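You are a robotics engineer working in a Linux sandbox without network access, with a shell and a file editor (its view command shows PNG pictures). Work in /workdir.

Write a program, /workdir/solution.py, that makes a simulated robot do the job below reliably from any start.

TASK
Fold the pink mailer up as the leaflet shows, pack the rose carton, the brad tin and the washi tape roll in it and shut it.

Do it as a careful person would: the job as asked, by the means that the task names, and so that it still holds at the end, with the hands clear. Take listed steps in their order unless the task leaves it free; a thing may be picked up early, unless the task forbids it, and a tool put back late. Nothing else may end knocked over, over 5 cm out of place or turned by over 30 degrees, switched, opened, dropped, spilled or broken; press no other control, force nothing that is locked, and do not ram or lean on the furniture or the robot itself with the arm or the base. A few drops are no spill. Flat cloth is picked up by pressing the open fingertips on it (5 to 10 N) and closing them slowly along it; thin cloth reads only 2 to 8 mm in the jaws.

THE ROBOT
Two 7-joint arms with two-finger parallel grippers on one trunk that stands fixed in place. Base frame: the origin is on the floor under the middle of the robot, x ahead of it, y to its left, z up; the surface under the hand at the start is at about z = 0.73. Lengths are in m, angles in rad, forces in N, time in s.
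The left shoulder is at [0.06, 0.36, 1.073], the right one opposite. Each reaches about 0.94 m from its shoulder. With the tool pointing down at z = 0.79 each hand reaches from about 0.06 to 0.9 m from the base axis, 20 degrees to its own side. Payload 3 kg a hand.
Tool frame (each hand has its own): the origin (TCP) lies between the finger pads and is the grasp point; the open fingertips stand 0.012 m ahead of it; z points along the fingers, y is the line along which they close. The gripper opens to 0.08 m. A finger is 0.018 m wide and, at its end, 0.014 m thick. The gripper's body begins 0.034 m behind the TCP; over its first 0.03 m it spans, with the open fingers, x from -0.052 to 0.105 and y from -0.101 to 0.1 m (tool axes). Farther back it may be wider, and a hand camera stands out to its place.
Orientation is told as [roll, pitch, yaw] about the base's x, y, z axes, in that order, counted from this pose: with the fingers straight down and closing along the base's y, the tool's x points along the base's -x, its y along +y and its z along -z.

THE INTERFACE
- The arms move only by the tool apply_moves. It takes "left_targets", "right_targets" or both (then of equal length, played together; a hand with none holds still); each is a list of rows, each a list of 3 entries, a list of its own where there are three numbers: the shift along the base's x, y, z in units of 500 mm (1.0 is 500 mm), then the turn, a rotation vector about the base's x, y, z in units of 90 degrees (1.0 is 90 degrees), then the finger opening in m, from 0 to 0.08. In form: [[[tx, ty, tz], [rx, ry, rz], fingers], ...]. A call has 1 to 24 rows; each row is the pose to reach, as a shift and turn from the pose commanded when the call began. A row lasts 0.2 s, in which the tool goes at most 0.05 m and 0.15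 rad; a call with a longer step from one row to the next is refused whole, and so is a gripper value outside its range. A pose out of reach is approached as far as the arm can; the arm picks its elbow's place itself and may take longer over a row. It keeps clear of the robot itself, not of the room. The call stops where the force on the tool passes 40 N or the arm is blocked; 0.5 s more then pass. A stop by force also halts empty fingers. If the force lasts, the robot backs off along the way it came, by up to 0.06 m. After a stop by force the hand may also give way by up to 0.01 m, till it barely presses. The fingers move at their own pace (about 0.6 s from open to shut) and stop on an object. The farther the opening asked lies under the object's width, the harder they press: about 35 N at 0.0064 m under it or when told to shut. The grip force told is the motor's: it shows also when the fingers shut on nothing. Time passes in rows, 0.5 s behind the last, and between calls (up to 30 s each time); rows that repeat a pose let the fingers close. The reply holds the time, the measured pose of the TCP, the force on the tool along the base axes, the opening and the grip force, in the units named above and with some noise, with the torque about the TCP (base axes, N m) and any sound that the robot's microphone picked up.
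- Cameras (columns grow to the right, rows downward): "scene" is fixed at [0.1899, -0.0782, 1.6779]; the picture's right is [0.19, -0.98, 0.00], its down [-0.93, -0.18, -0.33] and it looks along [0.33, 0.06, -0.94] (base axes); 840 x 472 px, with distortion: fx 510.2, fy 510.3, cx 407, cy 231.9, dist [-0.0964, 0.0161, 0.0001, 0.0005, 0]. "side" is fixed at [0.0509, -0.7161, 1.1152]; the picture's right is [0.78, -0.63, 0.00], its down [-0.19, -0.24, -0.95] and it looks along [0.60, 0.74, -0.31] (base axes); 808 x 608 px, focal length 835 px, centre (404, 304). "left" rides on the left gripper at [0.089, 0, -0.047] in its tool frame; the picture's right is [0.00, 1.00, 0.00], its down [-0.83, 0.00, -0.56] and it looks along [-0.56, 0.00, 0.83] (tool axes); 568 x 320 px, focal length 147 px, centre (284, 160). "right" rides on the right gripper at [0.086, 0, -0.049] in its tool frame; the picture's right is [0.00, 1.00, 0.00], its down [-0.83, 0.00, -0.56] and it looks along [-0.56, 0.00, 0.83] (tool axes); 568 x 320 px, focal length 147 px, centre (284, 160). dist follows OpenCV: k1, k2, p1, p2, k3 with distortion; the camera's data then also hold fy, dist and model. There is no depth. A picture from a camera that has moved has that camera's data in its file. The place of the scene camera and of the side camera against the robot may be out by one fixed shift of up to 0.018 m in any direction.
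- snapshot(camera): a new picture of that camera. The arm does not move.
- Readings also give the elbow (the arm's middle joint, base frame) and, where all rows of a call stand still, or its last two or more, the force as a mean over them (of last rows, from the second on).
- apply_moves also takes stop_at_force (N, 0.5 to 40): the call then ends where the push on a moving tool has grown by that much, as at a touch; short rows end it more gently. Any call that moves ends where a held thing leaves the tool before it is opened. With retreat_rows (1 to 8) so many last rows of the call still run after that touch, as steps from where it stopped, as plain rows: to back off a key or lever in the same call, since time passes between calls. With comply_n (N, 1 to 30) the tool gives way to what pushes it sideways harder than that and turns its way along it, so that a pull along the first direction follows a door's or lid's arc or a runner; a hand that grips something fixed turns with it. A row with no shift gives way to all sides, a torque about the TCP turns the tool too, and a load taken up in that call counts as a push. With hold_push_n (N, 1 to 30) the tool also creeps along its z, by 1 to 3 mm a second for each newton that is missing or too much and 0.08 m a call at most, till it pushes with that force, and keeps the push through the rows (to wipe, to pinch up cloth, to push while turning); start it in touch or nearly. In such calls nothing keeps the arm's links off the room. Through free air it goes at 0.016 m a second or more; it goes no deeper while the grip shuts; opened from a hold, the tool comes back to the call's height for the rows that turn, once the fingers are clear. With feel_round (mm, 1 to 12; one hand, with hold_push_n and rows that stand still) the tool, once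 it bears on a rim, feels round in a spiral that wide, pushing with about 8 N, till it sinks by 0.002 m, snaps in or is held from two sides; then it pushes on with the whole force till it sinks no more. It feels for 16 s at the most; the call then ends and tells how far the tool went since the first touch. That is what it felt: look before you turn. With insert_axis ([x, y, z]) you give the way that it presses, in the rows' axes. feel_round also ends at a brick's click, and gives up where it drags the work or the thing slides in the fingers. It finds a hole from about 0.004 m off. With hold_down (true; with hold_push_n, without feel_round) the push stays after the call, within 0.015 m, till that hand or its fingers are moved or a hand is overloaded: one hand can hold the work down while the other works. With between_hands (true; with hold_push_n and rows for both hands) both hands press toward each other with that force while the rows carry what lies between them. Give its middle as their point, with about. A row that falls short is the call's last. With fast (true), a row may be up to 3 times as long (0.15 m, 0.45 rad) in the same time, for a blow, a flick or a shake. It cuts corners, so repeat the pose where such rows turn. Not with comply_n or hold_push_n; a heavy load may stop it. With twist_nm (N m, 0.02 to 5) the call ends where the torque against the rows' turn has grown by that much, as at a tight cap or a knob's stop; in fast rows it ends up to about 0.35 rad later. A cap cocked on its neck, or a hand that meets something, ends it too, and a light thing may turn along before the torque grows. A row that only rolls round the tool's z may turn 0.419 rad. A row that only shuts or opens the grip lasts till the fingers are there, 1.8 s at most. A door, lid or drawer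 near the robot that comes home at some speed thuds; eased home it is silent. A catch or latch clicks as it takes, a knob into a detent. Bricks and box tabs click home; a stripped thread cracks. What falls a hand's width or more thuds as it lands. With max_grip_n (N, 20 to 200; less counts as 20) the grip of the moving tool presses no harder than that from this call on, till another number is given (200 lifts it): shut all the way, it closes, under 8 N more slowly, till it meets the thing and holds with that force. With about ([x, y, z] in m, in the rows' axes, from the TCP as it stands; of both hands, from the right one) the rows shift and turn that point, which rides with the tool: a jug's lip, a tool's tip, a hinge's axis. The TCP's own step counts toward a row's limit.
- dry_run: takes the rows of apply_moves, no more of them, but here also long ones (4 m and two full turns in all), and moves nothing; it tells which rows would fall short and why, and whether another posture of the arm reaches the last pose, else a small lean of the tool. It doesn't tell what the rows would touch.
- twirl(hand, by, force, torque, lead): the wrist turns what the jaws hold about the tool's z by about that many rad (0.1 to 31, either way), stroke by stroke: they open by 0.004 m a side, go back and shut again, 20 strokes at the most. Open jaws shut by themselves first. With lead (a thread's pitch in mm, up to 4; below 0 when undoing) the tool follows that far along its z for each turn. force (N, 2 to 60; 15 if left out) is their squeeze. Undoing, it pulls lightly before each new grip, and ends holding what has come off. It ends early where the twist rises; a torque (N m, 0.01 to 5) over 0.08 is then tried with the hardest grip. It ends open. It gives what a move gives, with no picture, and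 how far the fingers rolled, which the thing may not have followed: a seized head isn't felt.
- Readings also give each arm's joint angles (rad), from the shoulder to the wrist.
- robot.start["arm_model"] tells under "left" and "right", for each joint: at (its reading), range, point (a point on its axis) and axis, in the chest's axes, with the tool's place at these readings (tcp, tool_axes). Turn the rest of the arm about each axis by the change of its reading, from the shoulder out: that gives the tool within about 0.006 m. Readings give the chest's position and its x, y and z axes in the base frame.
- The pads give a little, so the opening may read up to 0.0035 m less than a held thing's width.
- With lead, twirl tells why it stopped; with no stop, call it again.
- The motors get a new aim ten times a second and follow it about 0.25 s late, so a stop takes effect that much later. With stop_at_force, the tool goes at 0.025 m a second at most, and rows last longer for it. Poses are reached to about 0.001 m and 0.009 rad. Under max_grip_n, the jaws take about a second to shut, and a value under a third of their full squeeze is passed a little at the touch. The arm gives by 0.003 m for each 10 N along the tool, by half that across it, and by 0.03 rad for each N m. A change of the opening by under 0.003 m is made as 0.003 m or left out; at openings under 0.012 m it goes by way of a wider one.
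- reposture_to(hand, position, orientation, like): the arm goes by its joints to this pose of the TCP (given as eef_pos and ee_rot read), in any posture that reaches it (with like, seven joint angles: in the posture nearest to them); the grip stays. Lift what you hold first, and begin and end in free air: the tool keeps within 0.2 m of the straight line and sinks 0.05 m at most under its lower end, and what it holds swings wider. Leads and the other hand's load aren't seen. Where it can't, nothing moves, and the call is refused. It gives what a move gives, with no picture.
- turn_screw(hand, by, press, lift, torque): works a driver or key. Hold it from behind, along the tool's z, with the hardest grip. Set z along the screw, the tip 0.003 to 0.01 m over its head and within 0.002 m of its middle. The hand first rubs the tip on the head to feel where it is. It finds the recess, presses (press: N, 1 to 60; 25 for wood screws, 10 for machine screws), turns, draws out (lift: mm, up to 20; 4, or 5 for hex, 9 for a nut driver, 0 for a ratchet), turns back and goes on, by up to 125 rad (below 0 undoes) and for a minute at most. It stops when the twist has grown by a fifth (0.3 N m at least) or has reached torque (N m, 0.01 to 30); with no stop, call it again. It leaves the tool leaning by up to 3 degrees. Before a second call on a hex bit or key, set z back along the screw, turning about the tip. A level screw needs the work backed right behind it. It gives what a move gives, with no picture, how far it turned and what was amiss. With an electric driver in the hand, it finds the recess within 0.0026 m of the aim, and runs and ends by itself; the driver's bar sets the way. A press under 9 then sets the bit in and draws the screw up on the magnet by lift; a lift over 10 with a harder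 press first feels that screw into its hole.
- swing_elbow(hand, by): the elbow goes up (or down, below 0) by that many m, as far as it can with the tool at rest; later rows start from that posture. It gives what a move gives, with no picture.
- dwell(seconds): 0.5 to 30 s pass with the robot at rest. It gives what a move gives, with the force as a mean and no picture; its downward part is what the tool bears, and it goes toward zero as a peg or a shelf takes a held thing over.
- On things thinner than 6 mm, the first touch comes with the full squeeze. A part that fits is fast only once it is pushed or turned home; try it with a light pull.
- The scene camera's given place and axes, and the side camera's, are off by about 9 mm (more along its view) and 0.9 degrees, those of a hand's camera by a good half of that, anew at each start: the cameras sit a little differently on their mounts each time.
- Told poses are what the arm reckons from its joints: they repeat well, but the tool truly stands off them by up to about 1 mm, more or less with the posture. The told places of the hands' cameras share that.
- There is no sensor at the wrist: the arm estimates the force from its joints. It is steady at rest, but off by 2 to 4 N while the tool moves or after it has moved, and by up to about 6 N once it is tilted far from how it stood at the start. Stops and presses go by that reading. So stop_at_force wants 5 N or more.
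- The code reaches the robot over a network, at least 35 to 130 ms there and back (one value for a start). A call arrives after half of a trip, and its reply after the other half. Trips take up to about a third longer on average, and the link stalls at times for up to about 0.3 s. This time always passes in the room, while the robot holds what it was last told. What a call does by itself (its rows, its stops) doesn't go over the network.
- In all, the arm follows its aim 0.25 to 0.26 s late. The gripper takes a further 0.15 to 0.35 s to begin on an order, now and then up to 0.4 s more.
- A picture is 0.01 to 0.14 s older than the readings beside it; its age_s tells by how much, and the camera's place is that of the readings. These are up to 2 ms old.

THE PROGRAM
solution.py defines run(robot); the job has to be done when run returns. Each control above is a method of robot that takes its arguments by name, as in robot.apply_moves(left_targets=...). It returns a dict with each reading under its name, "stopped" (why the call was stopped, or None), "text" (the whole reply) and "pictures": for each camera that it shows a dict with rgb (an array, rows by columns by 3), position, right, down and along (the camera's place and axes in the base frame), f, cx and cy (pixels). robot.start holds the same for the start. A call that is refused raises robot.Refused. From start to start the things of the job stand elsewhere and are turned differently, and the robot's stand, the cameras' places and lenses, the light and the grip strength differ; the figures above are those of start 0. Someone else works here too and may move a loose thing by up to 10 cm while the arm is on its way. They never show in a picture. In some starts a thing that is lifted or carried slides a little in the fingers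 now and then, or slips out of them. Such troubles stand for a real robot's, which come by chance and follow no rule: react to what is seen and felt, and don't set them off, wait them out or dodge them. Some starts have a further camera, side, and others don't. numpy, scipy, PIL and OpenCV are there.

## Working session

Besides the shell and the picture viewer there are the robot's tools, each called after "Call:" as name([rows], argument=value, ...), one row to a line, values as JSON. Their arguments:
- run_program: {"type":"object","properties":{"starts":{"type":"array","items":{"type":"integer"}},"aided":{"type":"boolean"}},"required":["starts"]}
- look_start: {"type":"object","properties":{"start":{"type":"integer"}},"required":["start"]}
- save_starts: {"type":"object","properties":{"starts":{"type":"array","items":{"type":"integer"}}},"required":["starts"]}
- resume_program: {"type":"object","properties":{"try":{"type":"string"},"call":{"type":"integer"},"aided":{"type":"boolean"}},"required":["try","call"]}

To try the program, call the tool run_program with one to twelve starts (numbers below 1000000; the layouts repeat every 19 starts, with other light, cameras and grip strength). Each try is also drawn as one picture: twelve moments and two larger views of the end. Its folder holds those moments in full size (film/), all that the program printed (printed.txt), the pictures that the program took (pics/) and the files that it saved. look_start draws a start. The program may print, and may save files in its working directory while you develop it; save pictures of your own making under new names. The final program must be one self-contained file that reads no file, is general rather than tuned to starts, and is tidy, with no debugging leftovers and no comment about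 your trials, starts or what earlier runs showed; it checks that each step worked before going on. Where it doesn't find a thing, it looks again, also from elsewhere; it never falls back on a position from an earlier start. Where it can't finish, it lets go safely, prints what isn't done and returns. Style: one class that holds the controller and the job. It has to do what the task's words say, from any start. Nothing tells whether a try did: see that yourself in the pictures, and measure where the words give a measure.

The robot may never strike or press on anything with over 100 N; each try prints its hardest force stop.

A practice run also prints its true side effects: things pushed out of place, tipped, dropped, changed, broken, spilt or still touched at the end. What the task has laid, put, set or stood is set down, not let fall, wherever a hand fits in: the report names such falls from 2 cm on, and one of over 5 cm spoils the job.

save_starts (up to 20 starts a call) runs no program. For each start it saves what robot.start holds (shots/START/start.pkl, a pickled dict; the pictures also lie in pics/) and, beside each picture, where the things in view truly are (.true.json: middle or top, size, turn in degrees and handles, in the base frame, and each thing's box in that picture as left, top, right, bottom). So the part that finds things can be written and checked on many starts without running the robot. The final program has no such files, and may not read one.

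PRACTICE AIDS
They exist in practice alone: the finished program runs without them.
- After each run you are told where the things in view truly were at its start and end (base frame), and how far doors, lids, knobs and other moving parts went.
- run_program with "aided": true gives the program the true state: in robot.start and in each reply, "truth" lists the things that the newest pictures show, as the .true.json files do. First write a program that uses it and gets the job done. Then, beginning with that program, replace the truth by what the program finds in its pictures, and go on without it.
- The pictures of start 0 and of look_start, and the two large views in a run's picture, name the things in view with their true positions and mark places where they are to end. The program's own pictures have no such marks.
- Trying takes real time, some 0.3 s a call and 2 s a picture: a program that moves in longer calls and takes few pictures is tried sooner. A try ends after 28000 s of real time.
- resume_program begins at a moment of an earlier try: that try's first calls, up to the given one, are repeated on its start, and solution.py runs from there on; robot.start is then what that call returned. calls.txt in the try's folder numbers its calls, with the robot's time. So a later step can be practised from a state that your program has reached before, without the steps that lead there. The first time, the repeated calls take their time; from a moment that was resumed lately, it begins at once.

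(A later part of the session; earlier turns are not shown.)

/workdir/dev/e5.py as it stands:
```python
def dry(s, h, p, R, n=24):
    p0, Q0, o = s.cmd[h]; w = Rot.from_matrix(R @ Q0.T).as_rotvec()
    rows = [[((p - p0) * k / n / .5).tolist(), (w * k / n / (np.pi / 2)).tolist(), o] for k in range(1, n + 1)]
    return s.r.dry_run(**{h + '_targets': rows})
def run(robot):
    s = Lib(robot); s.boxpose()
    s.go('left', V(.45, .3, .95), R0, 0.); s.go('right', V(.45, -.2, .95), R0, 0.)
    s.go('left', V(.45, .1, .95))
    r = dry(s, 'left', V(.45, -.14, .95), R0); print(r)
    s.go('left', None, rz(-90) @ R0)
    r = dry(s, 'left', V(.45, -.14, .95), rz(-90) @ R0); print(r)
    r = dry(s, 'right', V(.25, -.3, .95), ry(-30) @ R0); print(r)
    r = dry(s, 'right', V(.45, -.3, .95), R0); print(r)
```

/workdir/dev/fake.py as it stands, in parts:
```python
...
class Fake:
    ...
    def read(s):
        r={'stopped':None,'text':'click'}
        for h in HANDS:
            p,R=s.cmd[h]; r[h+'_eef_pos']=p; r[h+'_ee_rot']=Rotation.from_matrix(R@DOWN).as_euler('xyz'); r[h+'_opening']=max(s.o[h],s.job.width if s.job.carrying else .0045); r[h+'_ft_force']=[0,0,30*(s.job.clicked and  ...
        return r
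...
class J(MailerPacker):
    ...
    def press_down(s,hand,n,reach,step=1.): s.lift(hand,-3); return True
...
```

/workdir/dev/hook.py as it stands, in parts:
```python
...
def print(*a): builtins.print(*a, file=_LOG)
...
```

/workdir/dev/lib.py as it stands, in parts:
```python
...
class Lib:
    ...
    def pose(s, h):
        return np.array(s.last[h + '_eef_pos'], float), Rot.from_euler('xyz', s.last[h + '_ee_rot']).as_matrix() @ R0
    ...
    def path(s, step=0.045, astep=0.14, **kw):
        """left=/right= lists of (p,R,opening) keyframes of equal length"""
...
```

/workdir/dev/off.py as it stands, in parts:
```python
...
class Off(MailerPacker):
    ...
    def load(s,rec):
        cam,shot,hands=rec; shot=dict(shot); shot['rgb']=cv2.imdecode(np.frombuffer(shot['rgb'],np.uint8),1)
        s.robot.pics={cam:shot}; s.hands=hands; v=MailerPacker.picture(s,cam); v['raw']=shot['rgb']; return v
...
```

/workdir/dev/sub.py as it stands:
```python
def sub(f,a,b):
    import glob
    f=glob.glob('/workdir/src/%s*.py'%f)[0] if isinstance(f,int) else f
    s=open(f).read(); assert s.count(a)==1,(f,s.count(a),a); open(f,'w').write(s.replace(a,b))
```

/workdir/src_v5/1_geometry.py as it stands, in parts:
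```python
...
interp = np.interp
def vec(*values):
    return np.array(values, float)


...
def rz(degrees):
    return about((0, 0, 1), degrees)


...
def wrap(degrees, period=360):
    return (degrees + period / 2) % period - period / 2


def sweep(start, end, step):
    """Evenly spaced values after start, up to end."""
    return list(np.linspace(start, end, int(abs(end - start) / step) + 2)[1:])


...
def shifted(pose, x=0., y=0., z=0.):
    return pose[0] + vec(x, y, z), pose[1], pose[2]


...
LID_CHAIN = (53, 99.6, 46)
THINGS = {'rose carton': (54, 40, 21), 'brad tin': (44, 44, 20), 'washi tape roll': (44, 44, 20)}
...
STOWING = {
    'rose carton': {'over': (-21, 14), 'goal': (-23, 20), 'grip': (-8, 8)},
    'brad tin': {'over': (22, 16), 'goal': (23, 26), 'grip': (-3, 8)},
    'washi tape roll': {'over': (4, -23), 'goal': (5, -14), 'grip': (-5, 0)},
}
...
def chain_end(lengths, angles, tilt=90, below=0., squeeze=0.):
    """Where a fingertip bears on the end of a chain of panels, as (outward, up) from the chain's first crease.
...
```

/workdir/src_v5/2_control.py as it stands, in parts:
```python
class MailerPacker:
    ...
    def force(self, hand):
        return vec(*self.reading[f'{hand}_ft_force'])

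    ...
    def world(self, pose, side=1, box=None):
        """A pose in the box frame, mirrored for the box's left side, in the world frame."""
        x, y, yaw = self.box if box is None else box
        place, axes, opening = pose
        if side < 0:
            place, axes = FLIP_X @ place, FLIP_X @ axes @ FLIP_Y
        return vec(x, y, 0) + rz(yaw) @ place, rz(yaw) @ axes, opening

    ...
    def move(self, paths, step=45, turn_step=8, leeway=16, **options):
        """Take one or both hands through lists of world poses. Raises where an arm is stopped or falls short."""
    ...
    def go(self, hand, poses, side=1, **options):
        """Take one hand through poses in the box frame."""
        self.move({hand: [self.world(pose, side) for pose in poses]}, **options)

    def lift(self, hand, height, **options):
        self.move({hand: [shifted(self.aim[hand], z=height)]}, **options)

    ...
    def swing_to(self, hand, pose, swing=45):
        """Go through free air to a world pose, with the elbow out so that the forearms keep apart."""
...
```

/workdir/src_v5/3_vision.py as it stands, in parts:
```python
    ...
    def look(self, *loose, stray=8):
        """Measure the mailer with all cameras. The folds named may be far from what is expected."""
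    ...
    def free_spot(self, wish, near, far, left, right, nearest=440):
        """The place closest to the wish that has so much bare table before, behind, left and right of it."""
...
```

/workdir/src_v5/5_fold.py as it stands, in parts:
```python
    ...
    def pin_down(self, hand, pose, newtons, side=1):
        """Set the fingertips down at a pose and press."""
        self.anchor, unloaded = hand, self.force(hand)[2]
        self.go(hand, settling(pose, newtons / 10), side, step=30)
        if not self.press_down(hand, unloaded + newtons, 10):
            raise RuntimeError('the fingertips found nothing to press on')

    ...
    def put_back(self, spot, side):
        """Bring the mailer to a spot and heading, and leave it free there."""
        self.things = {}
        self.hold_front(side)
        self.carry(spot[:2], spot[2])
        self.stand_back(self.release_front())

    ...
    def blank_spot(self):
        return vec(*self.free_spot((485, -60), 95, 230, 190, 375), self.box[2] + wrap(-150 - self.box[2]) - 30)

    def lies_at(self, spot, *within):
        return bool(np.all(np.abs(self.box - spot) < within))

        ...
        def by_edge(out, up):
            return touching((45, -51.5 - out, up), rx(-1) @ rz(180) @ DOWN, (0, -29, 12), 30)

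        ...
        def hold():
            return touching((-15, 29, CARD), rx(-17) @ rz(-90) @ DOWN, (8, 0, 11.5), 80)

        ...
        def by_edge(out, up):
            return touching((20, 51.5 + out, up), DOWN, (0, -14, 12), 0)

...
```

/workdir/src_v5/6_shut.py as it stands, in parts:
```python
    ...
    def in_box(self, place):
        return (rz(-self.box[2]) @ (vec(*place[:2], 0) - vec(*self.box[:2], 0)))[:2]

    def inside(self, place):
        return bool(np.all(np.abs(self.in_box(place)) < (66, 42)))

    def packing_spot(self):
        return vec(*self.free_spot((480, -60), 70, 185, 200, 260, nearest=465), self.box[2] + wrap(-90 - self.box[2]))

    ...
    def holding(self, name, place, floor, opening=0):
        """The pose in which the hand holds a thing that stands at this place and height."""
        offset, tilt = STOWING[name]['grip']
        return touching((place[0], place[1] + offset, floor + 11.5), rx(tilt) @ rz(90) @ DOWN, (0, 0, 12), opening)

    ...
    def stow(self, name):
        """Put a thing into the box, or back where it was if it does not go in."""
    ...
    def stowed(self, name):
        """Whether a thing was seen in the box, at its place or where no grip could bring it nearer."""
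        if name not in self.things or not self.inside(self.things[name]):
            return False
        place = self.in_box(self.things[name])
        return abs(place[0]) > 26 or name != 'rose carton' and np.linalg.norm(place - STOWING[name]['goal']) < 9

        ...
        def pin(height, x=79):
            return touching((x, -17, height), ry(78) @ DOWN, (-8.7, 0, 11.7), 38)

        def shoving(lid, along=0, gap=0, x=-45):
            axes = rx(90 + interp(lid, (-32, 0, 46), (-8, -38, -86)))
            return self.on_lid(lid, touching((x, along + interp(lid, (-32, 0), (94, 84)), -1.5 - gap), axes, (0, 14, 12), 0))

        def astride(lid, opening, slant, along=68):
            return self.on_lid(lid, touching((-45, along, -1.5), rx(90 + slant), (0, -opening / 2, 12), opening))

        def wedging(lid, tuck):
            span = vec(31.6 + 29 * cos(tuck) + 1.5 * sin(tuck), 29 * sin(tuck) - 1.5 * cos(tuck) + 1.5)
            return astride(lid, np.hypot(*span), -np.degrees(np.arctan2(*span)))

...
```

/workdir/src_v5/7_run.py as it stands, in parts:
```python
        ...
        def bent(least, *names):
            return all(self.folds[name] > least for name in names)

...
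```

```bash
cd /workdir; for s in 22 29 24 33; do echo "## $s"; grep "prop_lid\|measure\|raise_back\|While" runs/068_start$s/log.txt | sed 's/  */ /g; s/LFear [-0-9.]*//; s/RFear [-0-9.]*//; s/fro [0-9.]*//' | cut -c1-170; done; for s in 25 28 32 39 45 54; do echo "## $s";  grep "measure" runs/068_start$s/log.txt | grep -v STOP | grep -v While| sed 's/  */ /g' | cut -c1-170; done
```

```text
## 22
 #104 t=154 raise_back 0.3s q=0.95 [ 485. -170. -180.] moved [-0.6 0.2 0.4] err [ 0.7 -0.2 -0.3] | | 
 peek prop_lid:981 #130 [-0.7 -1.3 0.3] 0  lid 12.2   [-1. 5. 19.] [-0. -6. 2.] l z16.4 o79.7 g0 r z44.3 o0.0 g24
 peek prop_lid:983 #134 [-0.7 -1.3 0.3] 0    [-0. 4. 18.] [-0. -2. -2.] l z16.4 o79.7 g0 r z162.1 o0.0 g24
 #139 t=196 measure 0.3s q=0.72 [ 486. -171. -180.] moved [ 0.3 -1.3 0.3] err [-0.1 -0. -0.4] | | 
 peek prop_lid:992 #145 [ 0.3 -1.3 0.3] 0  lid 12.3   [-1. 4. 19.] [ 0. -2. 0.] l z16.4 o79.7 g0 r z42.8 o20.0 g0
 peek prop_lid:993 #149 [ 0.3 -1.3 0.3] 0  lid 12.5   [-1. 4. 18.] [ 2. -7. 1.] l z16.4 o79.7 g0 r z23.1 o20.0 g0
 peek prop_lid:994 #154 [ 0.3 -1.3 0.3] 0  bac 6.8 lid 38.0   [-0. 3. 18.] [-1. -4. -1.] l z16.4 o79.7 g0 r z171.7 o20.0 g0
 peek prop_lid:995 #158 [ 0.3 -1.3 0.3] 0  bac 6.8 lid 38.0   [-0. 4. 18.] [ 1. -0. -2.] l z16.4 o79.7 g0 r z196.3 o20.0 g0
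 #163 t=219 measure 2.1s q=0.53 [ 486. -171. -180.] moved [ 0.3 -1.3 0.3] err [ 0. 0. -0.3] | bac 7 | 
 peek prop_lid:992 #169 [-0. -0. 0.3] 0  bac 6.8 lid 38.0   [-1. 4. 19.] [-0. -3. -1.] l z16.5 o79.7 g0 r z119.2 o19.7 g0
 peek prop_lid:993 #173 [-0. -0. 0.3] 0  bac 6.8 lid 38.0   [ 0. 3. 18.] [ 1. -3. 1.] l z16.5 o79.7 g1 r z99.6 o19.7 g0
 peek prop_lid:994 #178 [-0. -0. 0.3] 0  bac 6.3 lid 46.4   [ 0. 3. 18.] [ 1. -2. -1.] l z16.5 o79.7 g0 r z146.2 o19.7 g0
 peek prop_lid:995 #182 [-0. -0. 0.3] 0  bac 6.3 lid 46.4   [ 0. 4. 19.] [-2. -1. -2.] l z16.5 o79.7 g0 r z196.0 o19.7 g0
 #187 t=243 measure 2.5s q=0.66 [ 486. -171. -180.] moved [-0. -0. 0.3] err [ 0. -0. -0.3] | bac 6 lid 46 | 
While trying to raise the back wall: the lid did not stay up
 #211 t=267 raise_back 0.3s q=0.92 [ 485. -171. -180.] moved [-1.2 -0.2 0.2] err [ 1.3 0.3 -0.2] | | 
 peek prop_lid:992 #224 [-1.3 -0.3 0.2] 0  bac 6.4 lid 46.3   [-2. 6. 20.] [ 0. -1. 0.] l z16.4 o79.7 g0 r z131.1 o19.9 g0
 peek prop_lid:993 #228 [-1.3 -0.3 0.2] 0  bac 6.4 lid 46.3   [-2. 6. 19.] [ 1. -1. -0.] l z16.4 o79.7 g0 r z112.1 o19.9 g0
 peek prop_lid:994 #233 [-0.3 -0.3 0.2] 0  bac 11.7 lid 83.6   [-2. 7. 19.] [ 2. -6. 0.] l z16.5 o79.7 g0 r z136.6 o19.9 g0
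 peek prop_lid:995 #237 [-0.3 -0.3 0.2] 0  bac 9.3 lid 52.3   [-2. 6. 18.] [ 2. -1. -2.] l z16.4 o79.7 g0 r z204.7 o19.9 g0
 #242 t=299 measure 2.3s q=0.66 [ 486. -171. -180.] moved [-0.3 -0.3 0.2] err [-0.2 0.1 -0.3] | bac 9 lid 52 | 
 #252 force [ 2. 29.] [raise_back:1031]
 #263 t=345 raise_back 0.5s q=0.89 [ 482. -171. -178.] moved [-3.8 -0.1 2.3] err [ 0.8 -0.6 -0.1] | bac 81 lid -38 | 
 #414 STOP stopped in row 7 (right hand): the held thing left the tool; the commanded pose is now the measured one [roll_side_in:1160]
 #466 STOP stopped in row 11 (left hand): the held thing left the tool; the commanded pose is now the measured one [roll_side_in:1160]
 #482 STOP stopped in row 4 (left hand): the held thing left the tool; the commanded pose is now the measured one [roll_side_in:1168]
## 29
While trying to turn the blank: stopped in row 13 (left hand): the force on the tool passed its limit at 40 N (the readings are from after the stop); the commanded pose i
 #132 t=176 raise_back 0.3s q=0.95 [ 450. -45. -180.] moved [1.1 1.9 0.2] err [-0.9 -1.8 -0.2] | | 
 peek prop_lid:981 #162 [ 0.9 -1.7 0.2] 0  lid 12.5   [-2. 4. 18.] [ 1. -7. 1.] l z17.3 o79.9 g0 r z45.4 o0.0 g34
 peek prop_lid:983 #166 [ 0.9 -1.7 0.2] 0    [-2. 4. 18.] [ 1. -0. -2.] l z17.3 o79.9 g0 r z162.9 o0.0 g34
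 #171 t=219 measure 0.3s q=0.83 [ 450. -45. -180.] moved [ 0.9 -1.7 0.2] err [-1.8 -3.4 0.1] | | 
 peek prop_lid:992 #177 [ 1.8 3.4 -0.1] 0  lid 12.2   [-2. 3. 18.] [ 0. -0. 0.] l z17.3 o79.9 g0 r z46.7 o19.9 g0
 peek prop_lid:993 #181 [ 1.8 3.4 -0.1] 0  lid 12.2   [-2. 3. 18.] [ 1. -1. -0.] l z17.3 o79.9 g0 r z26.8 o19.9 g0
 peek prop_lid:994 #186 [ 1.8 3.4 -0.1] 0  bac 5.4 lid 35.5   [-2. 4. 18.] [ 0. -0. -2.] l z17.3 o79.9 g0 r z172.3 o19.9 g0
 peek prop_lid:995 #190 [ 1.8 2.4 -0.1] 0  bac 5.4   [-2. 4. 18.] [ 0. -1. -1.] l z17.3 o79.9 g0 r z196.8 o19.9 g0
 #195 t=241 measure 0.5s q=0.81 [ 450. -46. -180.] moved [ 1.8 2.4 -0.1] err [-2. -2.8 0. ] | bac 5 | +4
 peek prop_lid:992 #201 [ 2. 2.8 -0. ] 0  bac 5.4 lid 35.5   [-2. 4. 19.] [ 0. -0. -1.] l z17.3 o79.9 g0 r z109.5 o20.4 g0
 peek prop_lid:993 #205 [ 2. 2.8 -0. ] 0  bac 5.4 lid 35.5   [-2. 4. 18.] [-0. -1. -0.] l z17.3 o79.9 g0 r z89.4 o20.4 g0
 peek prop_lid:994 #210 [ 2. 2.8 -0. ] 0  bac 6.6 lid 42.9   [-2. 4. 17.] [-0. -0. 0.] l z17.3 o79.9 g0 r z152.9 o20.4 g0
 peek prop_lid:995 #214 [ 2. 2.8 -0. ] 0  bac 6.6 lid 42.9   [-2. 4. 18.] [ 0. 0. -1.] l z17.3 o79.9 g0 r z196.1 o20.4 g0
 #219 t=262 measure 0.5s q=0.69 [ 450. -46. -180.] moved [ 2. 2.8 -0. ] err [-1.7 -2.5 0. ] | bac 7 | +5
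While trying to raise the back wall: the lid did not stay up
 #243 t=283 raise_back 0.3s q=0.85 [ 450. -45. -180.] moved [1. 1.9 0.2] err [-0.8 -2.1 -0.2] | | lid 43-4
 peek prop_lid:992 #253 [0.8 2.1 0.2] 0  bac 6.5 lid 42.8   [-3. 2. 17.] [ 0. -1. -2.] l z17.2 o79.9 g0 r z127.6 o20.4 g0
 peek prop_lid:993 #257 [0.8 2.1 0.2] 0  bac 6.5 lid 42.8   [-2. 2. 17.] [ 1. -2. -2.] l z17.2 o79.9 g0 r z107.9 o20.4 g0
 peek prop_lid:994 #262 [0.8 2.1 0.2] 0  bac 6.9 lid 46.5   [-2. 4. 16.] [ 0. -5. 2.] l z17.3 o79.9 g0 r z145.9 o20.4 g0
 peek prop_lid:995 #266 [0.8 2.1 0.2] 0  bac 6.9 lid 46.5   [-2. 3. 17.] [ 1. -0. -1.] l z17.2 o79.9 g0 r z196.6 o20.4 g0
 #271 t=310 measure 0.5s q=0.84 [ 450. -45. -180.] moved [0.8 2.1 0.2] err [-1.7 -3.3 -0.1] | bac 7 lid 46 | lid 46-4
 peek prop_lid:992 #277 [1.7 3.3 0.1] 0  bac 6.9 lid 46.5   [-2. 2. 17.] [-0. -0. -0.] l z17.2 o79.9 g0 r z137.3 o19.7 g0
 peek prop_lid:993 #281 [1.7 3.3 0.1] 0  bac 6.9 lid 46.5   [-2. 2. 17.] [ 1. -2. -0.] l z17.3 o79.9 g0 r z117.2 o19.7 g0
 peek prop_lid:994 #286 [1.7 3.3 0.1] 0  bac 7.0 lid 49.0   [-2. 6. 14.] [ 0. -12. 6.] l z17.3 o79.9 g0 r z142.7 o19.7 g0
 peek prop_lid:995 #290 [1.7 3.3 0.1] 0  bac 7.0 lid 49.0   [-1. 4. 16.] [-1. 0. -1.] l z17.2 o79.9 g0 r z197.0 o19.7 g0
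 #295 t=332 measure 0.5s q=0.71 [ 450. -45. -180.] moved [1.7 3.3 0.1] err [-1.6 -2.7 -0. ] | bac 7 lid 49 | lid 49-4
 #305 force [ 1. 30.] [raise_back:1031]
 #316 t=376 raise_back 0.5s q=0.87 [ 448. -48. -178.] moved [-0.4 -0.3 2. ] err [-1.2 -0.3 -0.7] | bac 82 lid -42 | bac 82-4 lid -42+5
 #465 STOP stopped in row 10 (right hand): the held thing left the tool; the commanded pose is now the measured one [roll_side_in:1160]
 #516 STOP stopped in row 14 (left hand): the held thing left the tool; the commanded pose is now the measured one [roll_side_in:1160]
 #517 STOP stopped in row 19 (left hand): the held thing left the tool; the commanded pose is now the measured one [roll_side_in:1160]
## 24
 #104 t=146 raise_back 0.3s q=0.97 [ 484. -60. -180.] moved [-1. -0.7 0. ] err [ 1.1 0.5 -0. ] | | 
 peek prop_lid:981 #127 [-0.1 -1. 0. ] 0  lid 12.7   [-1. 4. 17.] [-0. -5. 3.] l z17.1 o79.7 g0 r z44.4 o0.0 g22
 peek prop_lid:983 #131 [-0.1 -1. 0. ] 0    [-0. 3. 16.] [ 2. -2. -1.] l z17.1 o79.7 g0 r z162.2 o0.0 g22
 #136 t=181 measure 0.3s q=0.81 [ 485. -60. -180.] moved [-0.1 -1. 0. ] err [-0. 0.3 -0. ] | | 
 peek prop_lid:992 #142 [-0.1 -1. 0. ] 0  lid 12.8   [-1. 2. 17.] [ 3. -2. 1.] l z17.1 o79.9 g0 r z45.0 o19.4 g0
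 peek prop_lid:993 #146 [-0.1 -1. 0. ] 0  lid 12.9   [-1. 3. 16.] [ 2. -10. 1.] l z17.1 o79.9 g0 r z25.6 o19.7 g1
 peek prop_lid:994 #151 [-0.1 -1. 0. ] 0  bac 74.5 lid 38.2 tuc 3.5   [-1. 2. 16.] [ 4. -7. 3.] l z17.1 o79.7 g0 r z172.0 o19.4 g0
 peek prop_lid:995 #155 [-0.1 -1. 0. ] 0  bac 30.7 lid 17.7   [-1. 3. 16.] [ 2. -1. 0.] l z17.1 o79.7 g0 r z196.5 o19.4 g0
 #160 t=204 measure 0.5s q=0.85 [ 485. -60. -180.] moved [-0.1 -1. 0. ] err [ 0.3 -0.2 0.1] | bac 31 | -4
 #169 force [ 1. 28.] [raise_back:1031]
 #180 t=245 raise_back 0.6s q=0.88 [ 481. -64. -178.] moved [-4.3 -3.8 1.9] err [1. 0.3 0.4] | bac 80 lid -40 | 
 #343 STOP stopped in row 4 (right hand): the held thing left the tool; the commanded pose is now the measured one [roll_side_in:1168]
 #381 STOP stopped in row 16 (left hand): the held thing left the tool; the commanded pose is now the measured one [roll_side_in:1160]
 #396 STOP stopped in row 4 (left hand): the held thing left the tool; the commanded pose is now the measured one [roll_side_in:1168]
While trying to pack the washi tape roll: the jaws did not close on the washi tape roll
## 33
 #103 t=141 raise_back 0.3s q=0.93 [ 485. -76. -180.] moved [ 0.3 -0.1 -0.1] err [-0.4 -0. 0.1] | | 
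 peek prop_lid:981 #130 [ 0.4 -1.5 -0.1] 0  lid 13.0   [-1. 6. 20.] [ 1. -5. 3.] l z17.1 o79.9 g0 r z44.4 o0.0 g27
 peek prop_lid:983 #134 [ 0.4 -1.5 -0.1] 0    [-1. 5. 19.] [-1. -0. 0.] l z17.1 o79.9 g0 r z161.8 o0.0 g27
 #139 t=181 measure 0.3s q=0.86 [ 485. -76. -180.] moved [ 0.4 -1.5 -0.1] err [-0.1 -0.3 0.1] | | 
 peek prop_lid:992 #145 [ 0.4 -1.5 -0.1] 0  lid 13.0   [-1. 4. 20.] [-0. -1. 2.] l z17.1 o79.9 g0 r z44.3 o20.4 g0
 peek prop_lid:993 #149 [ 0.4 -1.5 -0.1] 0  lid 13.1   [-1. 4. 19.] [ 0. -7. 2.] l z17.1 o79.9 g0 r z24.9 o20.4 g0
 peek prop_lid:994 #154 [ 0.4 -1.5 -0.1] 0  bac 72.2 lid 40.8 tuc 3.5   [-1. 4. 19.] [ 1. -3. 2.] l z17.1 o79.9 g0 r z171.8 o20.4 g0
 peek prop_lid:995 #158 [ 0.4 -1.5 -0.1] 0  bac 29.4 lid 19.0   [ 1. 4. 19.] [ 0. -0. 1.] l z17.1 o79.9 g0 r z195.8 o20.4 g0
 #163 t=202 measure 0.5s q=0.80 [ 485. -76. -180.] moved [ 0.4 -1.5 -0.1] err [-0.1 -0.7 0. ] | bac 29 | 
 #172 force [ 4. 27.] [raise_back:1031]
 #183 t=242 raise_back 0.5s q=0.86 [ 484. -78. -179.] moved [-0.9 -1.3 1. ] err [ 0.1 -0.2 -0. ] | bac 81 lid -41 | 
 #333 STOP stopped in row 13 (right hand): the held thing left the tool; the commanded pose is now the measured one [roll_side_in:1160]
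 #334 STOP stopped in row 4 (right hand): the held thing left the tool; the commanded pose is now the measured one [roll_side_in:1160]
 #344 STOP stopped in row 1 (right hand): the held thing left the tool; the commanded pose is now the measured one [roll_side_in:1161 seat:1140]
 #349 STOP stopped in row 4 (right hand): the held thing left the tool; the commanded pose is now the measured one [roll_side_in:1168]
 #386 STOP stopped in row 16 (left hand): the held thing left the tool; the commanded pose is now the measured one [roll_side_in:1160]
 #387 STOP stopped in row 17 (left hand): the held thing left the tool; the commanded pose is now the measured one [roll_side_in:1160]
 #395 STOP stopped in row 1 (left hand): the held thing left the tool; the commanded pose is now the measured one [roll_side_in:1161 seat:1140]
## 25
 #134 t=175 measure 0.3s q=0.70 [ 486. -81. -180.] moved [ 0.2 -1.1 0.3] err [-0.1 0.5 -0.3] | | LFear -9+6
 #158 t=197 measure 2.2s q=0.65 [ 487. -81. -180.] moved [ 1.2 -1.1 0.3] err [-0.9 0.6 -0.3] | bac 29 | LFear -9+6
## 28
 #206 t=256 measure 0.3s q=0.89 [ 487. -221. -180.] moved [-0.4 -1.2 -0.5] err [ 0.6 -1. 0.5] | | 
 #230 t=276 measure 0.5s q=0.85 [ 487. -221. -180.] moved [-0.4 -1.2 -0.5] err [ 0.9 -1.3 0.6] | bac 30 | 
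## 32
 #164 t=209 measure 0.3s q=0.78 [ 477. -41. -179.] moved [ 0.1 -2.3 -0.3] err [ 0.4 -0.9 0.4] | | 
 #188 t=232 measure 0.5s q=0.75 [ 477. -41. -179.] moved [ 0.1 -2.3 -0.3] err [ 0.3 -2.1 0.7] | bac 29 | 
## 39
 #139 t=182 measure 0.3s q=0.92 [ 520. -121. -180.] moved [-0.5 -1.1 0.2] err [ 0.9 -0.1 -0.2] | | 
 #163 t=204 measure 0.5s q=0.84 [ 520. -121. -180.] moved [-0.5 -1.1 0.2] err [ 1.1 -0.5 -0.2] | bac 29 | 
## 45
 #132 t=174 measure 0.3s q=0.80 [ 485. -131. -180.] moved [ 0.1 -1.6 0.4] err [ 0.3 0.9 -0.4] | | 
 #156 t=197 measure 0.5s q=0.72 [ 485. -131. -180.] moved [ 0.1 -1.6 0.4] err [ 0.2 0.7 -0.4] | bac 28 | 
## 54
 #136 t=182 measure 0.3s q=0.81 [ 485. -60. -180.] moved [-0. -1.1 0.2] err [ 0.2 -0.2 -0.3] | | 
 #160 t=204 measure 0.5s q=0.72 [ 485. -60. -180.] moved [-0. -1.1 0.2] err [ 0.4 -0.7 -0.2] | bac 29 | 
```

```bash
cd /workdir; grep -B6 -A8 "did not close" runs/068_start24/log.txt | sed 's/  */ /g' | cut -c1-220; echo; sed -n 1,14p runs/068_start29/log.txt | sed 's/  */ /g' | cut -c1-250; grep -h LIMIT runs/068*/log.txt | sed 's/  */ /g' | awk '{print $3,$4,$6,$7,$8}' | sort | uniq -c | sort -rn | head -30
```

```text
 #456 spot 280 tin err[0.2, -0.4, -0.0, 0.0] MISSING ['washi tape roll']
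 #465 t=597 set_down 0.2s q=0.84 [480. -59. -90.] moved [-0.1 -1.1 0.6] err [ 0.8 0.8 -0.5] | | 
 #475 spot 200 carton err[0.5, -0.3, 0.0, 0.5] in[-38. 20.] tin err[1.3, 0.5, -0.0, 0.0] in[23. 27.]
 #478 t=611 pack 0.2s q=0.74 [480. -59. -90.] moved [-0.8 -0.8 0.5] err [ 0.6 1.8 -0.6] | | 
== #478 t=611 pack the washi tape roll
 #484 spot 280 roll err[-63.8, 10.5, -0.0, 0.0]
While trying to pack the washi tape roll: the jaws did not close on the washi tape roll
 peek trouble #490 [-0.6 -1.8 0.6] 0 LFear 89.4 Lout 89.5 Ltop 90.1 Linn 89.2 RFear 89.4 RBear 89.4 Rout 89.5 Rtop 89.5 Rinn 89.7 [ 0. -0. -0.] [ 2. -2. 2.] l z29.4 o0.0 g6 r z199.8 o79.7 g0
 #502 t=636 recover 0.3s q=0.84 [480. -59. -90.] moved [-0.6 -1.8 0.6] err [-0.1 1.3 -0.3] | | 
== #506 t=640 pack the washi tape roll
 #511 spot 400 roll err[-0.1, -0.5, -0.0, 0.0]
 #517 spot 280 roll err[-0.5, -0.6, -0.0, 0.0]
 #526 t=659 set_down 0.2s q=0.91 [480. -59. -90.] moved [ 0.1 -1.3 0.3] err [ 0.7 0.8 -0.4] | | 
 #536 spot 200 roll err[0.8, -0.5, -0.0, 0.0] in[ 5. -14.] carton err[0.4, -0.5, 0.0, 0.5] in[-38. 20.] tin err[1.3, 0.4, -0.0, 0.0] in[23. 27.]
 #539 t=673 pack 0.2s q=0.75 [480. -59. -90.] moved [-0.7 -0.8 0.4] err [ 0.5 1.8 -0.7] | | 

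found [332.8 -61.1 -78.5] q=0.96 1s [334. -61. -78.] {'left': [-0.2, -5.4, -0.8, 0.0, -0.2, -0.0], 'right': [-4.1, 1.0, 2.4, -0.0, 0.3, -0.6], 'scene': [-2.6, -3.5, 1.1, -0.9, 0.6, -0.2]} [471.7 284.9]
== #18 t=23 turn the blank
 #26 t=32 turn_blank 0.3s q=0.93 [334. -61. -78.] moved [1.2 0.1 0.5] err [-1.8 -0.4 -0.4] | | 
 #27 STOP stopped in row 13 (left hand): the force on the tool passed its limit at 40 N (the readings are from after the stop); the commanded pose is now the me [turn_blank:916 feel_table:793]
While trying to turn the blank: stopped in row 13 (left hand): the force on the tool passed its limit at 40 N (the readings are from after the stop); the commanded pose is now the measured one
 peek trouble #30 [1.8 0.4 0.4] 0 [-1. 2. 1.] [ 1. -0. -0.] l z12.4 o0.0 g32 r z12.2 o0.0 g34
 #42 t=52 recover 0.7s q=0.97 [332. -61. -79.] moved [-0.2 0.4 -0.6] err [-1.4 -0.4 0.1] | | 
== #46 t=56 turn the blank
 #54 t=61 turn_blank 0.3s q=0.90 [332. -61. -79.] moved [ 1.4 0.4 -0.1] err [-1.8 -0.4 0.3] | | 
 #66 t=85 turn_blank 0.3s q=0.96 [ 390. -53. -130.] moved [-0.3 0.2 -0.5] err [-1. -0.9 0.1] | | 
== #66 t=85 turn the blank
 #74 t=91 turn_blank 0.3s q=0.91 [ 390. -53. -130.] moved [ 1. 0.9 -0.1] err [-0.6 -1.3 0.2] | | 
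 #86 t=112 turn_blank 0.3s q=0.97 [ 450. -45. -180.] moved [0. 0. 0.] err [-1.4 -1.3 -0.4] | | 
== #86 t=112 raise the front wall
      2 right j4 [turn_blank:920 stand_back:782 swing_to:352]
      2 right j4 [turn_blank:920 stand_back:782 swing_to:341]
      2 right j4 [turn_blank:920 stand_back:779] 
      2 right j4 [find_blank:1604 find_blank:674] 
      1 right j4 [turn_blank:914 drive:904] 
```

```bash
cd /workdir; grep -h "q=" runs/068*/log.txt | grep -v found | sed 's/  */ /g' | awk '{split($5,a,"="); n[$3]++; s[$3]+=a[2]; if(!($3 in m)||a[2]<m[$3])m[$3]=a[2]; if(a[2]<0.6)l[$3]++} END{for(k in n) printf "%s n=%d mean=%.2f min=%.2f low=%d\n",k,n[k],s[k]/n[k],m[k],l[k]}'; cat dev/rp.py; cat dev/sub.py; head -12 /tmp/e3.py
```

```text
square_walls n=11 mean=0.76 min=0.66 low=0
carry n=81 mean=0.76 min=0.49 low=5
shut_lid n=16 mean=0.75 min=0.62 low=0
turn_blank n=41 mean=0.93 min=0.77 low=0
hold_front n=46 mean=0.80 min=0.65 low=0
raise_front n=31 mean=0.87 min=0.80 low=0
fold_ears n=23 mean=0.82 min=0.72 low=0
raise_back n=25 mean=0.89 min=0.81 low=0
pack n=28 mean=0.77 min=0.70 low=0
measure n=26 mean=0.77 min=0.53 low=1
set_down n=31 mean=0.77 min=0.05 low=2
raise_side n=23 mean=0.76 min=0.61 low=0
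roll_side_in n=22 mean=0.74 min=0.51 low=2
recover n=30 mean=0.73 min=0.00 low=6
fold_flaps n=8 mean=0.79 min=0.74 low=0
"""python3 dev/rp.py RUNGLOB [all] -> redo find_blank's fit and every look() of these runs with the present code"""
exec(open('/workdir/dev/scene.py').read().split('E=collections')[0])
from multiprocessing import Pool
def short(n): return ''.join(w[0].upper() for w in n.split()[:-1]) + n.split()[-1][:3]
class R(Off):
    def picture(s,c): return s.views[c]
    def fit_model(s,*a,**k): s.q=super().fit_model(*a,**k); return s.q
def one(D):
    out=[]; E=[]; g=glob.glob(D+'/find_*.pkl')
    if not g: return out,E
    d=pickle.load(open(g[0],'rb')); j=R(); V=[j.load(r) for r in d['shots']]; j.box=j.match_blank(V[:3]); t=d['truth']
    if j.box is None: return [D[14:]+' NO BLANK'],E
    line='%s gains %s match %s'%(D[14:],[np.log(v).astype(float)[[0,2]].round(2).tolist() for v in j.gains.values()],j.box)
    if len(V)<9 or d['box'] is None: return [line],E
    if len(V)>9: j.box=j.match_blank(V[-9:-6]); V=V[-9:]
    j.search_shape(V[3:],(),16); q=j.fit_model(V,{},CAMERAS,(12,8,8,5,3,2,2)); j.map_table(V)
    e=j.box-t['box'] if t and t['box'] is not None else np.zeros(3); e[2]=wrap(e[2]); out.append(line+' q %.2f %s board %s'%(q,e,j.board))
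    for f in sorted(glob.glob(D+'/look_*.pkl')):
        d=pickle.load(open(f,'rb')); t=d['truth']; j.views={r[0]:j.load(r) for r in d['shots']}
        if 'scene' not in j.views:
            try: j.views['scene']=j.load(('scene',scene_shot(D,d['call']),d['shots'][0][2]))
            except Exception: continue
        j.box,j.folds=d['before'][0].copy(),dict(d['before'][1]); j.locked=d.get('locked') or {s for s,n in SIDES.items() if abs(j.folds[n+' inner']-90)<4 and abs(j.folds[n+' outer']-90)<4}
        try: j.look(*d['loose'],**d['kw']); ok=''
        except RuntimeError: ok='FAILED'
        if t and t['box'] is not None:
            e=j.box-t['box']; bad={n:j.folds[n]-v for n,v in t['folds'].items() if abs(j.folds[n]-v)>7 and n in d['loose']}
            if np.abs(e).max()<8: E.append(np.r_[e,j.q])
            if 'all' in sys.argv or ok or np.abs(e).max()>2.5 or bad: out.append('   %s %-13s q %.2f %s %s %s'%(f[-8:-4],d['caller'],j.q,ok,e,' '.join('%s %.0f%+.0f'%(short(n),t['folds'][n],x) for n,x in bad.items())))
        elif 'all' in sys.argv or ok: out.append('   %s %-13s q %.2f %s %s %s'%(f[-8:-4],d['caller'],j.q,ok,j.box,' '.join('%s %.0f'%(short(n),j.folds[n]) for n in d['loose'])))
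    return out,E
if __name__=='__main__':
    with Pool(os.cpu_count()) as p: res=p.map(one,sorted(glob.glob('/workdir/runs/'+sys.argv[1])))
    for o,_ in res: print('\n'.join(o))
    E=np.array([e for _,x in res for e in x])
    if len(E): print('n',len(E),'rms',np.sqrt((E**2).mean(0)).round(2).tolist(),'mean',E.mean(0).round(2).tolist())
def sub(f,a,b):
    import glob
    f=glob.glob('/workdir/src/%s*.py'%f)[0] if isinstance(f,int) else f
    s=open(f).read(); assert s.count(a)==1,(f,s.count(a),a); open(f,'w').write(s.replace(a,b))
import sys,re; sys.path.insert(0,'/workdir/dev')
from sub import sub
def between(f,a,b,new):
    import glob
    f=glob.glob('/workdir/src/%s*.py'%f)[0]; s=open(f).read(); assert s.count(a)==1,(a,s.count(a)); i=s.index(a); j=s.index(b,i) if b else len(s); open(f,'w').write(s[:i]+new+s[j:])
# ---- control
sub(2,"        self.pressing = None\n","        self.anchor = None\n        self.pressing = None\n")
sub(2,"        self.curled = set()\n","        self.swept = set()\n")
between(2,"            wanted = dict(self.aim)\n","    def go(self",'''            wanted = dict(self.aim)
            self.relax(*HANDS)
            row = re.search(r'row (\\d+)', stopped)
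            rest = rows[int(row.group(1)) - 1 if row else len(batch) - 1:]
```

```bash
cd /workdir; cat > /tmp/e4.py <<'E'
import sys,re; sys.path.insert(0,'/workdir/dev')
from sub import sub
def between(f,a,b,new):
    import glob
    f=glob.glob('/workdir/src/%s*.py'%f)[0]; s=open(f).read(); assert s.count(a)==1,(a,s.count(a)); i=s.index(a); j=s.index(b,i) if b else len(s); open(f,'w').write(s[:i]+new+s[j:])
E
cat /tmp/e4.py > /tmp/e5.py; cat >> /tmp/e5.py <<'E'
sub(3,"        if match < .5:\n","        if match < .43:\n")
sub(5,".5 * way, 7 - self.force(hand) @ way, 24)",".5 * way, 5 - self.force(hand) @ way, 24)")
sub(5,"""            arc = [by_edge(*chain_end([50.5], [angle], 0)) for angle in sweep(0, 52, 3)]
""","""            arc = [by_edge(*chain_end([interp(a, (5, 20), (51, 50))], [a], 0)) for a in sweep(0, 52, 3)]
""")
sub(5,"by_edge(50.5, low), vec(0, 1, 0))","by_edge(51, low), vec(0, 1, 0))")
sub(5,"self.pin_down('right', hold(), 17)","self.pin_down('right', hold(), 20)")
sub(5,"self.pin_down('left', hold, 17)","self.pin_down('left', hold, 19)")
between(5,"    def blank_spot(self):","    def lies_at",'''    def blank_spot(self, wall):
        """Where the blank has room for raising this wall: for both walls, if the table has such a place."""
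        left, right = (190, 270) if wall == 'front' else (130, 375)
        spot = self.free_spot(self.free_spot((485, -60), 95, 230, 190, 375), 95, 230, left, right)
        return vec(*spot, self.box[2] + wrap(-150 - self.box[2]) - 30)

''')
sub(5,"way = self.blank_spot() - self.box","way = self.blank_spot('front') - self.box")
sub(5,"""        if not self.lies_at(self.blank_spot(), 35, 35, 20):
            self.put_back(self.blank_spot(), 1)
""","""        if not self.lies_at(self.blank_spot('back'), 35, 20, 20):
            self.put_back(self.blank_spot('back'), 1)
""")
sub(7,"self.lies_at(self.blank_spot(), 15, 10, 7)","self.lies_at(self.blank_spot('front'), 15, 10, 7)")
sub(5,"chain_end(LID_CHAIN, shape, tilt, 18)","chain_end(LID_CHAIN, shape, tilt, 25)")
sub(5,"self.lies_at(felt, 5, 5, 3)","self.lies_at(felt, 7, 7, 3)")
sub(5,"sweep(first + 12, 65, 2)","sweep(first + 12, 65, 1.5)")
# ---- packing
sub(4,"""                free = free * (distance > 34)
""","""                free = free * (distance > 34)
                if not self.inside(place):
                    blocked, table = self.obstacles
                    blocked[np.all(np.abs(table[..., :2] - place[:2] + (45, 0)) < (75, 25), 2)] = 1
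""")
sub(4,'''that the left hand's camera shows around a place."""''','''that the left hand's camera shows around a place.

        The room that the hand will need there is marked as taken."""''')
between(6,"    def packing_spot(self):","    def overlook",'''    def packing_spot(self):
        return vec(*self.free_spot((480, -60), 70, 185, 225, 260, nearest=465), self.box[2] + wrap(-90 - self.box[2]))

    def set_out(self):
        """Whether the mailer stands free, and clear of the things that are still to be taken."""
        return not self.holder and self.lies_at(self.packing_spot(), 35, 25, 12)

''')
sub(6,"""            if name not in self.things:
                raise RuntimeError(f'the {name} is no longer""","""            if name not in self.things or not self.set_out():
                raise RuntimeError(f'the {name} is no longer""")
between(6,"    def set_down(self","        self.go('left', [self.holding(name, over, floor) for floor in (78, 32)]",'''    def lane(self, name, grasp):
        """Low poses from where a thing was taken to the box's left wall, which keep the hand off the open lid."""
        x, y = self.in_box(grasp[0])
        if x > -160 and y < 200:
            return [shifted(grasp, z=28)]
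        outward = rz(self.box[2]) @ vec(min(-235 - x, 0), 0, 28)
        return [shifted(grasp, z=28), shifted(grasp, *outward)] + [
            self.world(self.holding(name, (side, STOWING[name]['over'][1]), 34)) for side in (-235, -150)]

    def set_down(self, name, grasp):
        """Carry the thing low to the box, lift it over the wall into the free part, and slide it to its place."""
        over, goal, expected = STOWING[name]['over'], STOWING[name]['goal'], self.box.copy()
        self.move({'left': self.lane(name, grasp)}, step=25)
        self.lift('left', 100 - self.aim['left'][0][2], step=25)
        self.go('left', [self.holding(name, over, 78)], step=25)
        self.look()
        if not self.lies_at(expected, 15, 15, 10):
            raise RuntimeError('the mailer has been moved')
''')
sub(6,"""                self.lift('left', 100 - self.aim['left'][0][2], step=25)
                self.move({'left': [shifted(grasp, z=100 - grasp[0][2]), shifted(grasp, z=12)]}, step=25)
""","""                way = [shifted(pose, z=100 - pose[0][2]) for pose in [self.aim['left']] + self.lane(name, grasp)[::-1]]
                self.move({'left': way + [shifted(grasp, z=12)]}, step=25)
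""")
sub(6,"        if not self.stowed(name):\n            self.stow(name)","        if self.set_out() and not self.stowed(name):\n            self.stow(name)")
sub(7,"""        spot, closing = self.packing_spot(), any(bent(20, name) for name in ('lid', 'left wing', 'right wing'))
        yield closing or not self.holder and self.lies_at(spot, 35, 50, 12), 'set the box out', self.put_back, spot, -1
""","""        closing = any(bent(20, name) for name in ('lid', 'left wing', 'right wing'))
        yield closing or self.set_out(), 'set the box out', self.put_back, self.packing_spot(), -1
""")
E
python3 /tmp/e5.py && cat > /tmp/spots.py <<'E'
exec(open('/workdir/dev/off.py').read())
seen={}
for f in sorted(glob.glob('/workdir/runs/06[5-9]*/state_*turn_the_blank.pkl')+glob.glob('/workdir/runs/06[5-9]*/state_0018*.pkl')):
    n=int(f.split('start')[-1].split('/')[0]); seen[n%19]=f
for k in sorted(seen):
    st=pickle.load(open(seen[k],'rb')); j=Off(); j.__dict__.update({a:st[a] for a in ('obstacles','box','board')})
    T=json.load(open(glob.glob(f'/workdir/shots/{k}/pics/*scene.true.json')[0])); T=T['things'] if isinstance(T,dict) else T
    fr,bk=j.blank_spot('front'),j.blank_spot('back'); j.box=vec(*bk[:2],-90); p=j.packing_spot(); j.box=p
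    th=[np.array(t['centre'][:2])*1000 for t in T if t['name'] in THINGS]
    blocked,table=j.obstacles
    for place in th: blocked[np.all(np.abs(table[..., :2] - place[:2] + (45, 0)) < (75, 25), 2)] = 1
    print(k,fr[:2],bk[:2],'pack',p[:2],j.packing_spot()[:2],[j.in_box(t).round().tolist() for t in th])
E
python3 /tmp/spots.py
```

```text
0 [ 485. -180.] [ 485. -180.] pack [ 480. -215.] [ 480. -215.] [[-464.0, 71.0], [-377.0, 96.0], [-290.0, 120.0]]
1 [ 520. -120.] [ 520. -120.] pack [495. -90.] [ 495. -100.] [[-357.0, 116.0], [-299.0, 185.0], [-241.0, 253.0]]
2 [455. -60.] [455. -60.] pack [480. -60.] [480. -60.] [[-314.0, 87.0], [-331.0, -1.0], [-348.0, -90.0]]
3 [ 485. -170.] [ 485. -170.] pack [ 480. -205.] [ 480. -205.] [[-409.0, -17.0], [-356.0, 56.0], [-302.0, 128.0]]
4 [ 520. -215.] [ 520. -215.] pack [ 495. -235.] [ 495. -235.] [[-276.0, 172.0], [-364.0, 192.0], [-452.0, 211.0]]
5 [485. -60.] [485. -60.] pack [480. -65.] [480. -65.] [[-295.0, 139.0], [-296.0, 49.0], [-296.0, -41.0]]
6 [485. -80.] [485. -80.] pack [ 480. -115.] [ 480. -115.] [[-299.0, -45.0], [-346.0, 31.0], [-394.0, 108.0]]
7 [ 485. -130.] [ 485. -130.] pack [ 465. -110.] [ 465. -115.] [[-374.0, 111.0], [-311.0, 175.0], [-247.0, 239.0]]
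8 [ 485. -130.] [ 485. -130.] pack [ 480. -165.] [ 480. -165.] [[-306.0, -91.0], [-299.0, -1.0], [-292.0, 88.0]]
9 [ 485. -215.] [ 485. -215.] pack [ 480. -250.] [ 480. -250.] [[-274.0, 63.0], [-364.0, 64.0], [-454.0, 64.0]]
10 [450. -45.] [450. -45.] pack [480. -65.] [480. -65.] [[-456.0, -4.0], [-366.0, -8.0], [-276.0, -12.0]]
11 [ 485. -180.] [ 485. -140.] pack [ 480. -215.] [ 480. -215.] [[-298.0, 58.0], [-369.0, 3.0], [-441.0, -52.0]]
13 [480. -40.] [480. -40.] pack [480. -60.] [480. -60.] [[-465.0, 9.0], [-377.0, -9.0], [-289.0, -26.0]]
14 [485. -75.] [485. -75.] pack [ 480. -110.] [ 480. -110.] [[-295.0, -28.0], [-373.0, 17.0], [-451.0, 62.0]]
15 [ 485. -210.] [ 485. -210.] pack [ 480. -245.] [ 480. -245.] [[-290.0, 182.0], [-366.0, 135.0], [-443.0, 87.0]]
16 [485. -60.] [485. -60.] pack [480. -60.] [480. -60.] [[-353.0, 105.0], [-362.0, 15.0], [-371.0, -74.0]]
17 [485. -70.] [485. -40.] pack [ 480. -105.] [ 480. -105.] [[-274.0, -8.0], [-363.0, 6.0], [-452.0, 21.0]]
18 [ 485. -155.] [ 485. -155.] pack [ 480. -190.] [ 480. -190.] [[-384.0, -11.0], [-346.0, 71.0], [-308.0, 152.0]]
```

```bash
cd /workdir; cat /tmp/e4.py > /tmp/e5.py; cat >> /tmp/e5.py <<'E'
between(6,"        lid = self.folds['lid']\n        self.swing_to('right', self.world(shoving","        self.press_down('right'",'''        def tuck_in():
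            half = max(lid + 2, 46)
            self.swing_to('right', self.world(shoving(lid, 8, 10, 170)))
            self.swing_to('left', self.world(pin(110, 140), -1), 40)
            self.look()
            self.pin_down('left', pin(56), 15, -1)
            self.go('right', [shoving(lid, 8, 10), shoving(lid, 0, 8)], step=30)
            self.go('right', [shoving(angle) for angle in [lid] + sweep(lid, half, 5.3)])
            self.go('right', [astride(half, 0, -92, 70), astride(half, 30, -94, 69), astride(half, 58, -92),
                              astride(half, 60, -82), wedging(half, 36)])
            self.go('right', [wedging(max(half, interp(a, (38, 116), (46, 54))), a) for a in [38] + sweep(38, 116, 5)])
            self.go('right', [wedging(a, interp(a, (65, 70), (116, 108))) for a in sweep(max(half, 54), 70, 1.8)])
            self.go('right', [astride(71, 44, -44), astride(72, 50, -56), astride(74, 50, -72), astride(75, 50, -84)])
            self.go('left', [pin(58)], -1, step=4)
            self.go('left', [pin(62, 110)], -1, step=10)
            self.go('right', [astride(76, 48, -96), astride(78, 30, -98), astride(80, 12, -96)])

        lid = self.folds['lid']
        if lid < 60:
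            tuck_in()
        else:
            self.swing_to('right', self.world(shifted(astride(60, 12, -96), z=60)))
            self.go('right', [astride(angle, 12, -96) for angle in sweep(52, 80, 4)])
        self.go('right', [astride(84, 12, -93), shifted(astride(90, 12, -90), z=4)])
''')
sub(6,"""        self.go('left', [pin(130, 160)], -1)
        self.folds.update({'lid': 90""","""        if lid < 60:
            self.go('left', [pin(130, 160)], -1)
        self.folds.update({'lid': 90""")
E
python3 /tmp/e5.py; cat dev/fake.py | head -60
```

```text
"""kinematics-only stand-in: python3 dev/fake.py x y  -> joint margins, hand gaps, extents per stage"""
import sys, glob, pickle, numpy as np
sys.path.insert(0,'/workdir/dev')
SRC=''.join(open(f).read() for f in sorted(glob.glob('/workdir/src/[1-7]*.py'))); LINES=SRC.split('\n')
exec(compile(SRC,'SOL','exec'))
import traceback
def site():
    fr=[f for f in traceback.extract_stack() if f.filename=='SOL' and f.name not in ('run','move','go','swing_to','work','lift')]
    return ' > '.join('%s:%d'%(f.name,f.lineno) for f in fr)+'  | '+(LINES[fr[-1].lineno-1].strip()[:80] if fr else '')
import kin, model
np.set_printoptions(precision=2,suppress=True,linewidth=200)
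st=pickle.load(open('/workdir/shots/0/start.pkl','rb'))
class Fake:
    class Refused(Exception): pass
    def __init__(s):
        s.start=st; s.q={h:np.array(st[h+'_joint angles']) for h in HANDS}; s.o={h:.08 for h in HANDS}; s.cmd={h:kin.ARM[h].fk(s.q[h])[:2] for h in HANDS}; s.reset(); s.t=0
    def reset(s): s.st=dict(marg=(9,),arm=9,hand=999,err=0,ext={}); s.warn={}
    def note(s):
        P={}
        for h in HANDS:
            m=kin.margin(h,s.q[h])
            if m.min()<s.st['marg'][0]: s.st['marg']=(round(float(m.min()),2),h,int(m.argmin())+1)
            if m.min()<.15: k=('j%d %s'%(m.argmin()+1,h),site()); s.warn[k]=min(s.warn.get(k,9),m.min())
            p,R=s.cmd[h]; p=(p-[0,0,.73])*1000; P[h]=(p,R,np.vstack([model.corners(a,b,5) for a,b in model.parts(s.o[h]*1000).values()])@R.T+p)
            if s.job.box is not None:
                for z in (8,28,65):
                    Q=P[h][2]; Q=Q[Q[:,2]<z][:,:2]-s.job.box[:2]
                    if len(Q): s.st['ext'][z]=np.maximum(s.st['ext'].get(z,-999),[-Q[:,0].min(),Q[:,0].max(),Q[:,1].max(),-Q[:,1].min()])
        g=kin.armgap(s.q['left'],s.q['right']); s.st['arm']=min(s.st['arm'],g)
        if g<.04: k=('arm',site()); s.warn[k]=min(s.warn.get(k,99),g*1000)
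        Q=(P['left'][2]-P['right'][0])@P['right'][1]; g=min(model.sdf(Q,a,b).min() for a,b in model.parts(s.o['right']*1000).values()); s.st['hand']=min(s.st['hand'],g)
        if g<25: k=('hand',site()); s.warn[k]=min(s.warn.get(k,99),g)
    def read(s):
        r={'stopped':None,'text':'click'}
        for h in HANDS:
            p,R=s.cmd[h]; r[h+'_eef_pos']=p; r[h+'_ee_rot']=Rotation.from_matrix(R@DOWN).as_euler('xyz'); r[h+'_opening']=max(s.o[h],s.job.width if s.job.carrying else .0045); r[h+'_ft_force']=[0,0,30*(s.job.clicked and p[2]<.752)]; r[h+'_grasp_force']=0
        return r
    def apply_moves(s,**k):
        c0=dict(s.cmd); hs=[h for h in HANDS if h+'_targets' in k]; N=len(k[hs[0]+'_targets']); assert N<=24; s.t+=N*.2+.6
        if 'max_grip_n' in k: s.job.carrying=k['max_grip_n']<100
        for i in range(N):
            for h in hs:
                t,w,o=k[h+'_targets'][i]; p=c0[h][0]+np.array(t)*.5; R=Rotation.from_rotvec(np.array(w)*np.pi/2).as_matrix()@c0[h][1]
                assert np.linalg.norm(p-s.cmd[h][0])<.05 and np.linalg.norm(turn_between(R,s.cmd[h][1]))<.15
                s.cmd[h]=(p,R); s.o[h]=o; s.q[h],e=kin.ARM[h].ik(p,R,s.q[h]); s.st['err']=max(s.st['err'],e)
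            if i%3==0 or i==N-1: s.note()
        return s.read()
    def reposture_to(s,hand,position,orientation,like):
        q0=s.q[hand]; R=Rotation.from_euler('xyz',orientation).as_matrix()@DOWN; q1,e=kin.ARM[hand].ik(np.array(position),R,np.array(like)); s.st['err']=max(s.st['err'],e); s.t+=3
        for t in np.linspace(0,1,6): s.q[hand]=q0+(q1-q0)*t; s.cmd[hand]=kin.ARM[hand].fk(s.q[hand])[:2]; s.note()
        if np.abs(q1-q0).max()>2.6: print('   big swing',hand,q1-q0)
        return s.read()
class J(MailerPacker):
    carrying=False
    def look(s,*a,**k): pass
    def picture(s,c): pass
    def press_down(s,hand,n,reach,step=1.): s.lift(hand,-3); return True
    def meet_edge(s,hand,pose,way): s.go(hand,[pose])
    def free_spot(s,wish,near,far,left,right,nearest=0): return vec(max(X,wish[0]) if X>490 else (X if far>220 else wish[0]), np.clip(wish[1],YR+right,YL-left))
    def spot_things(s,middle,size):
```

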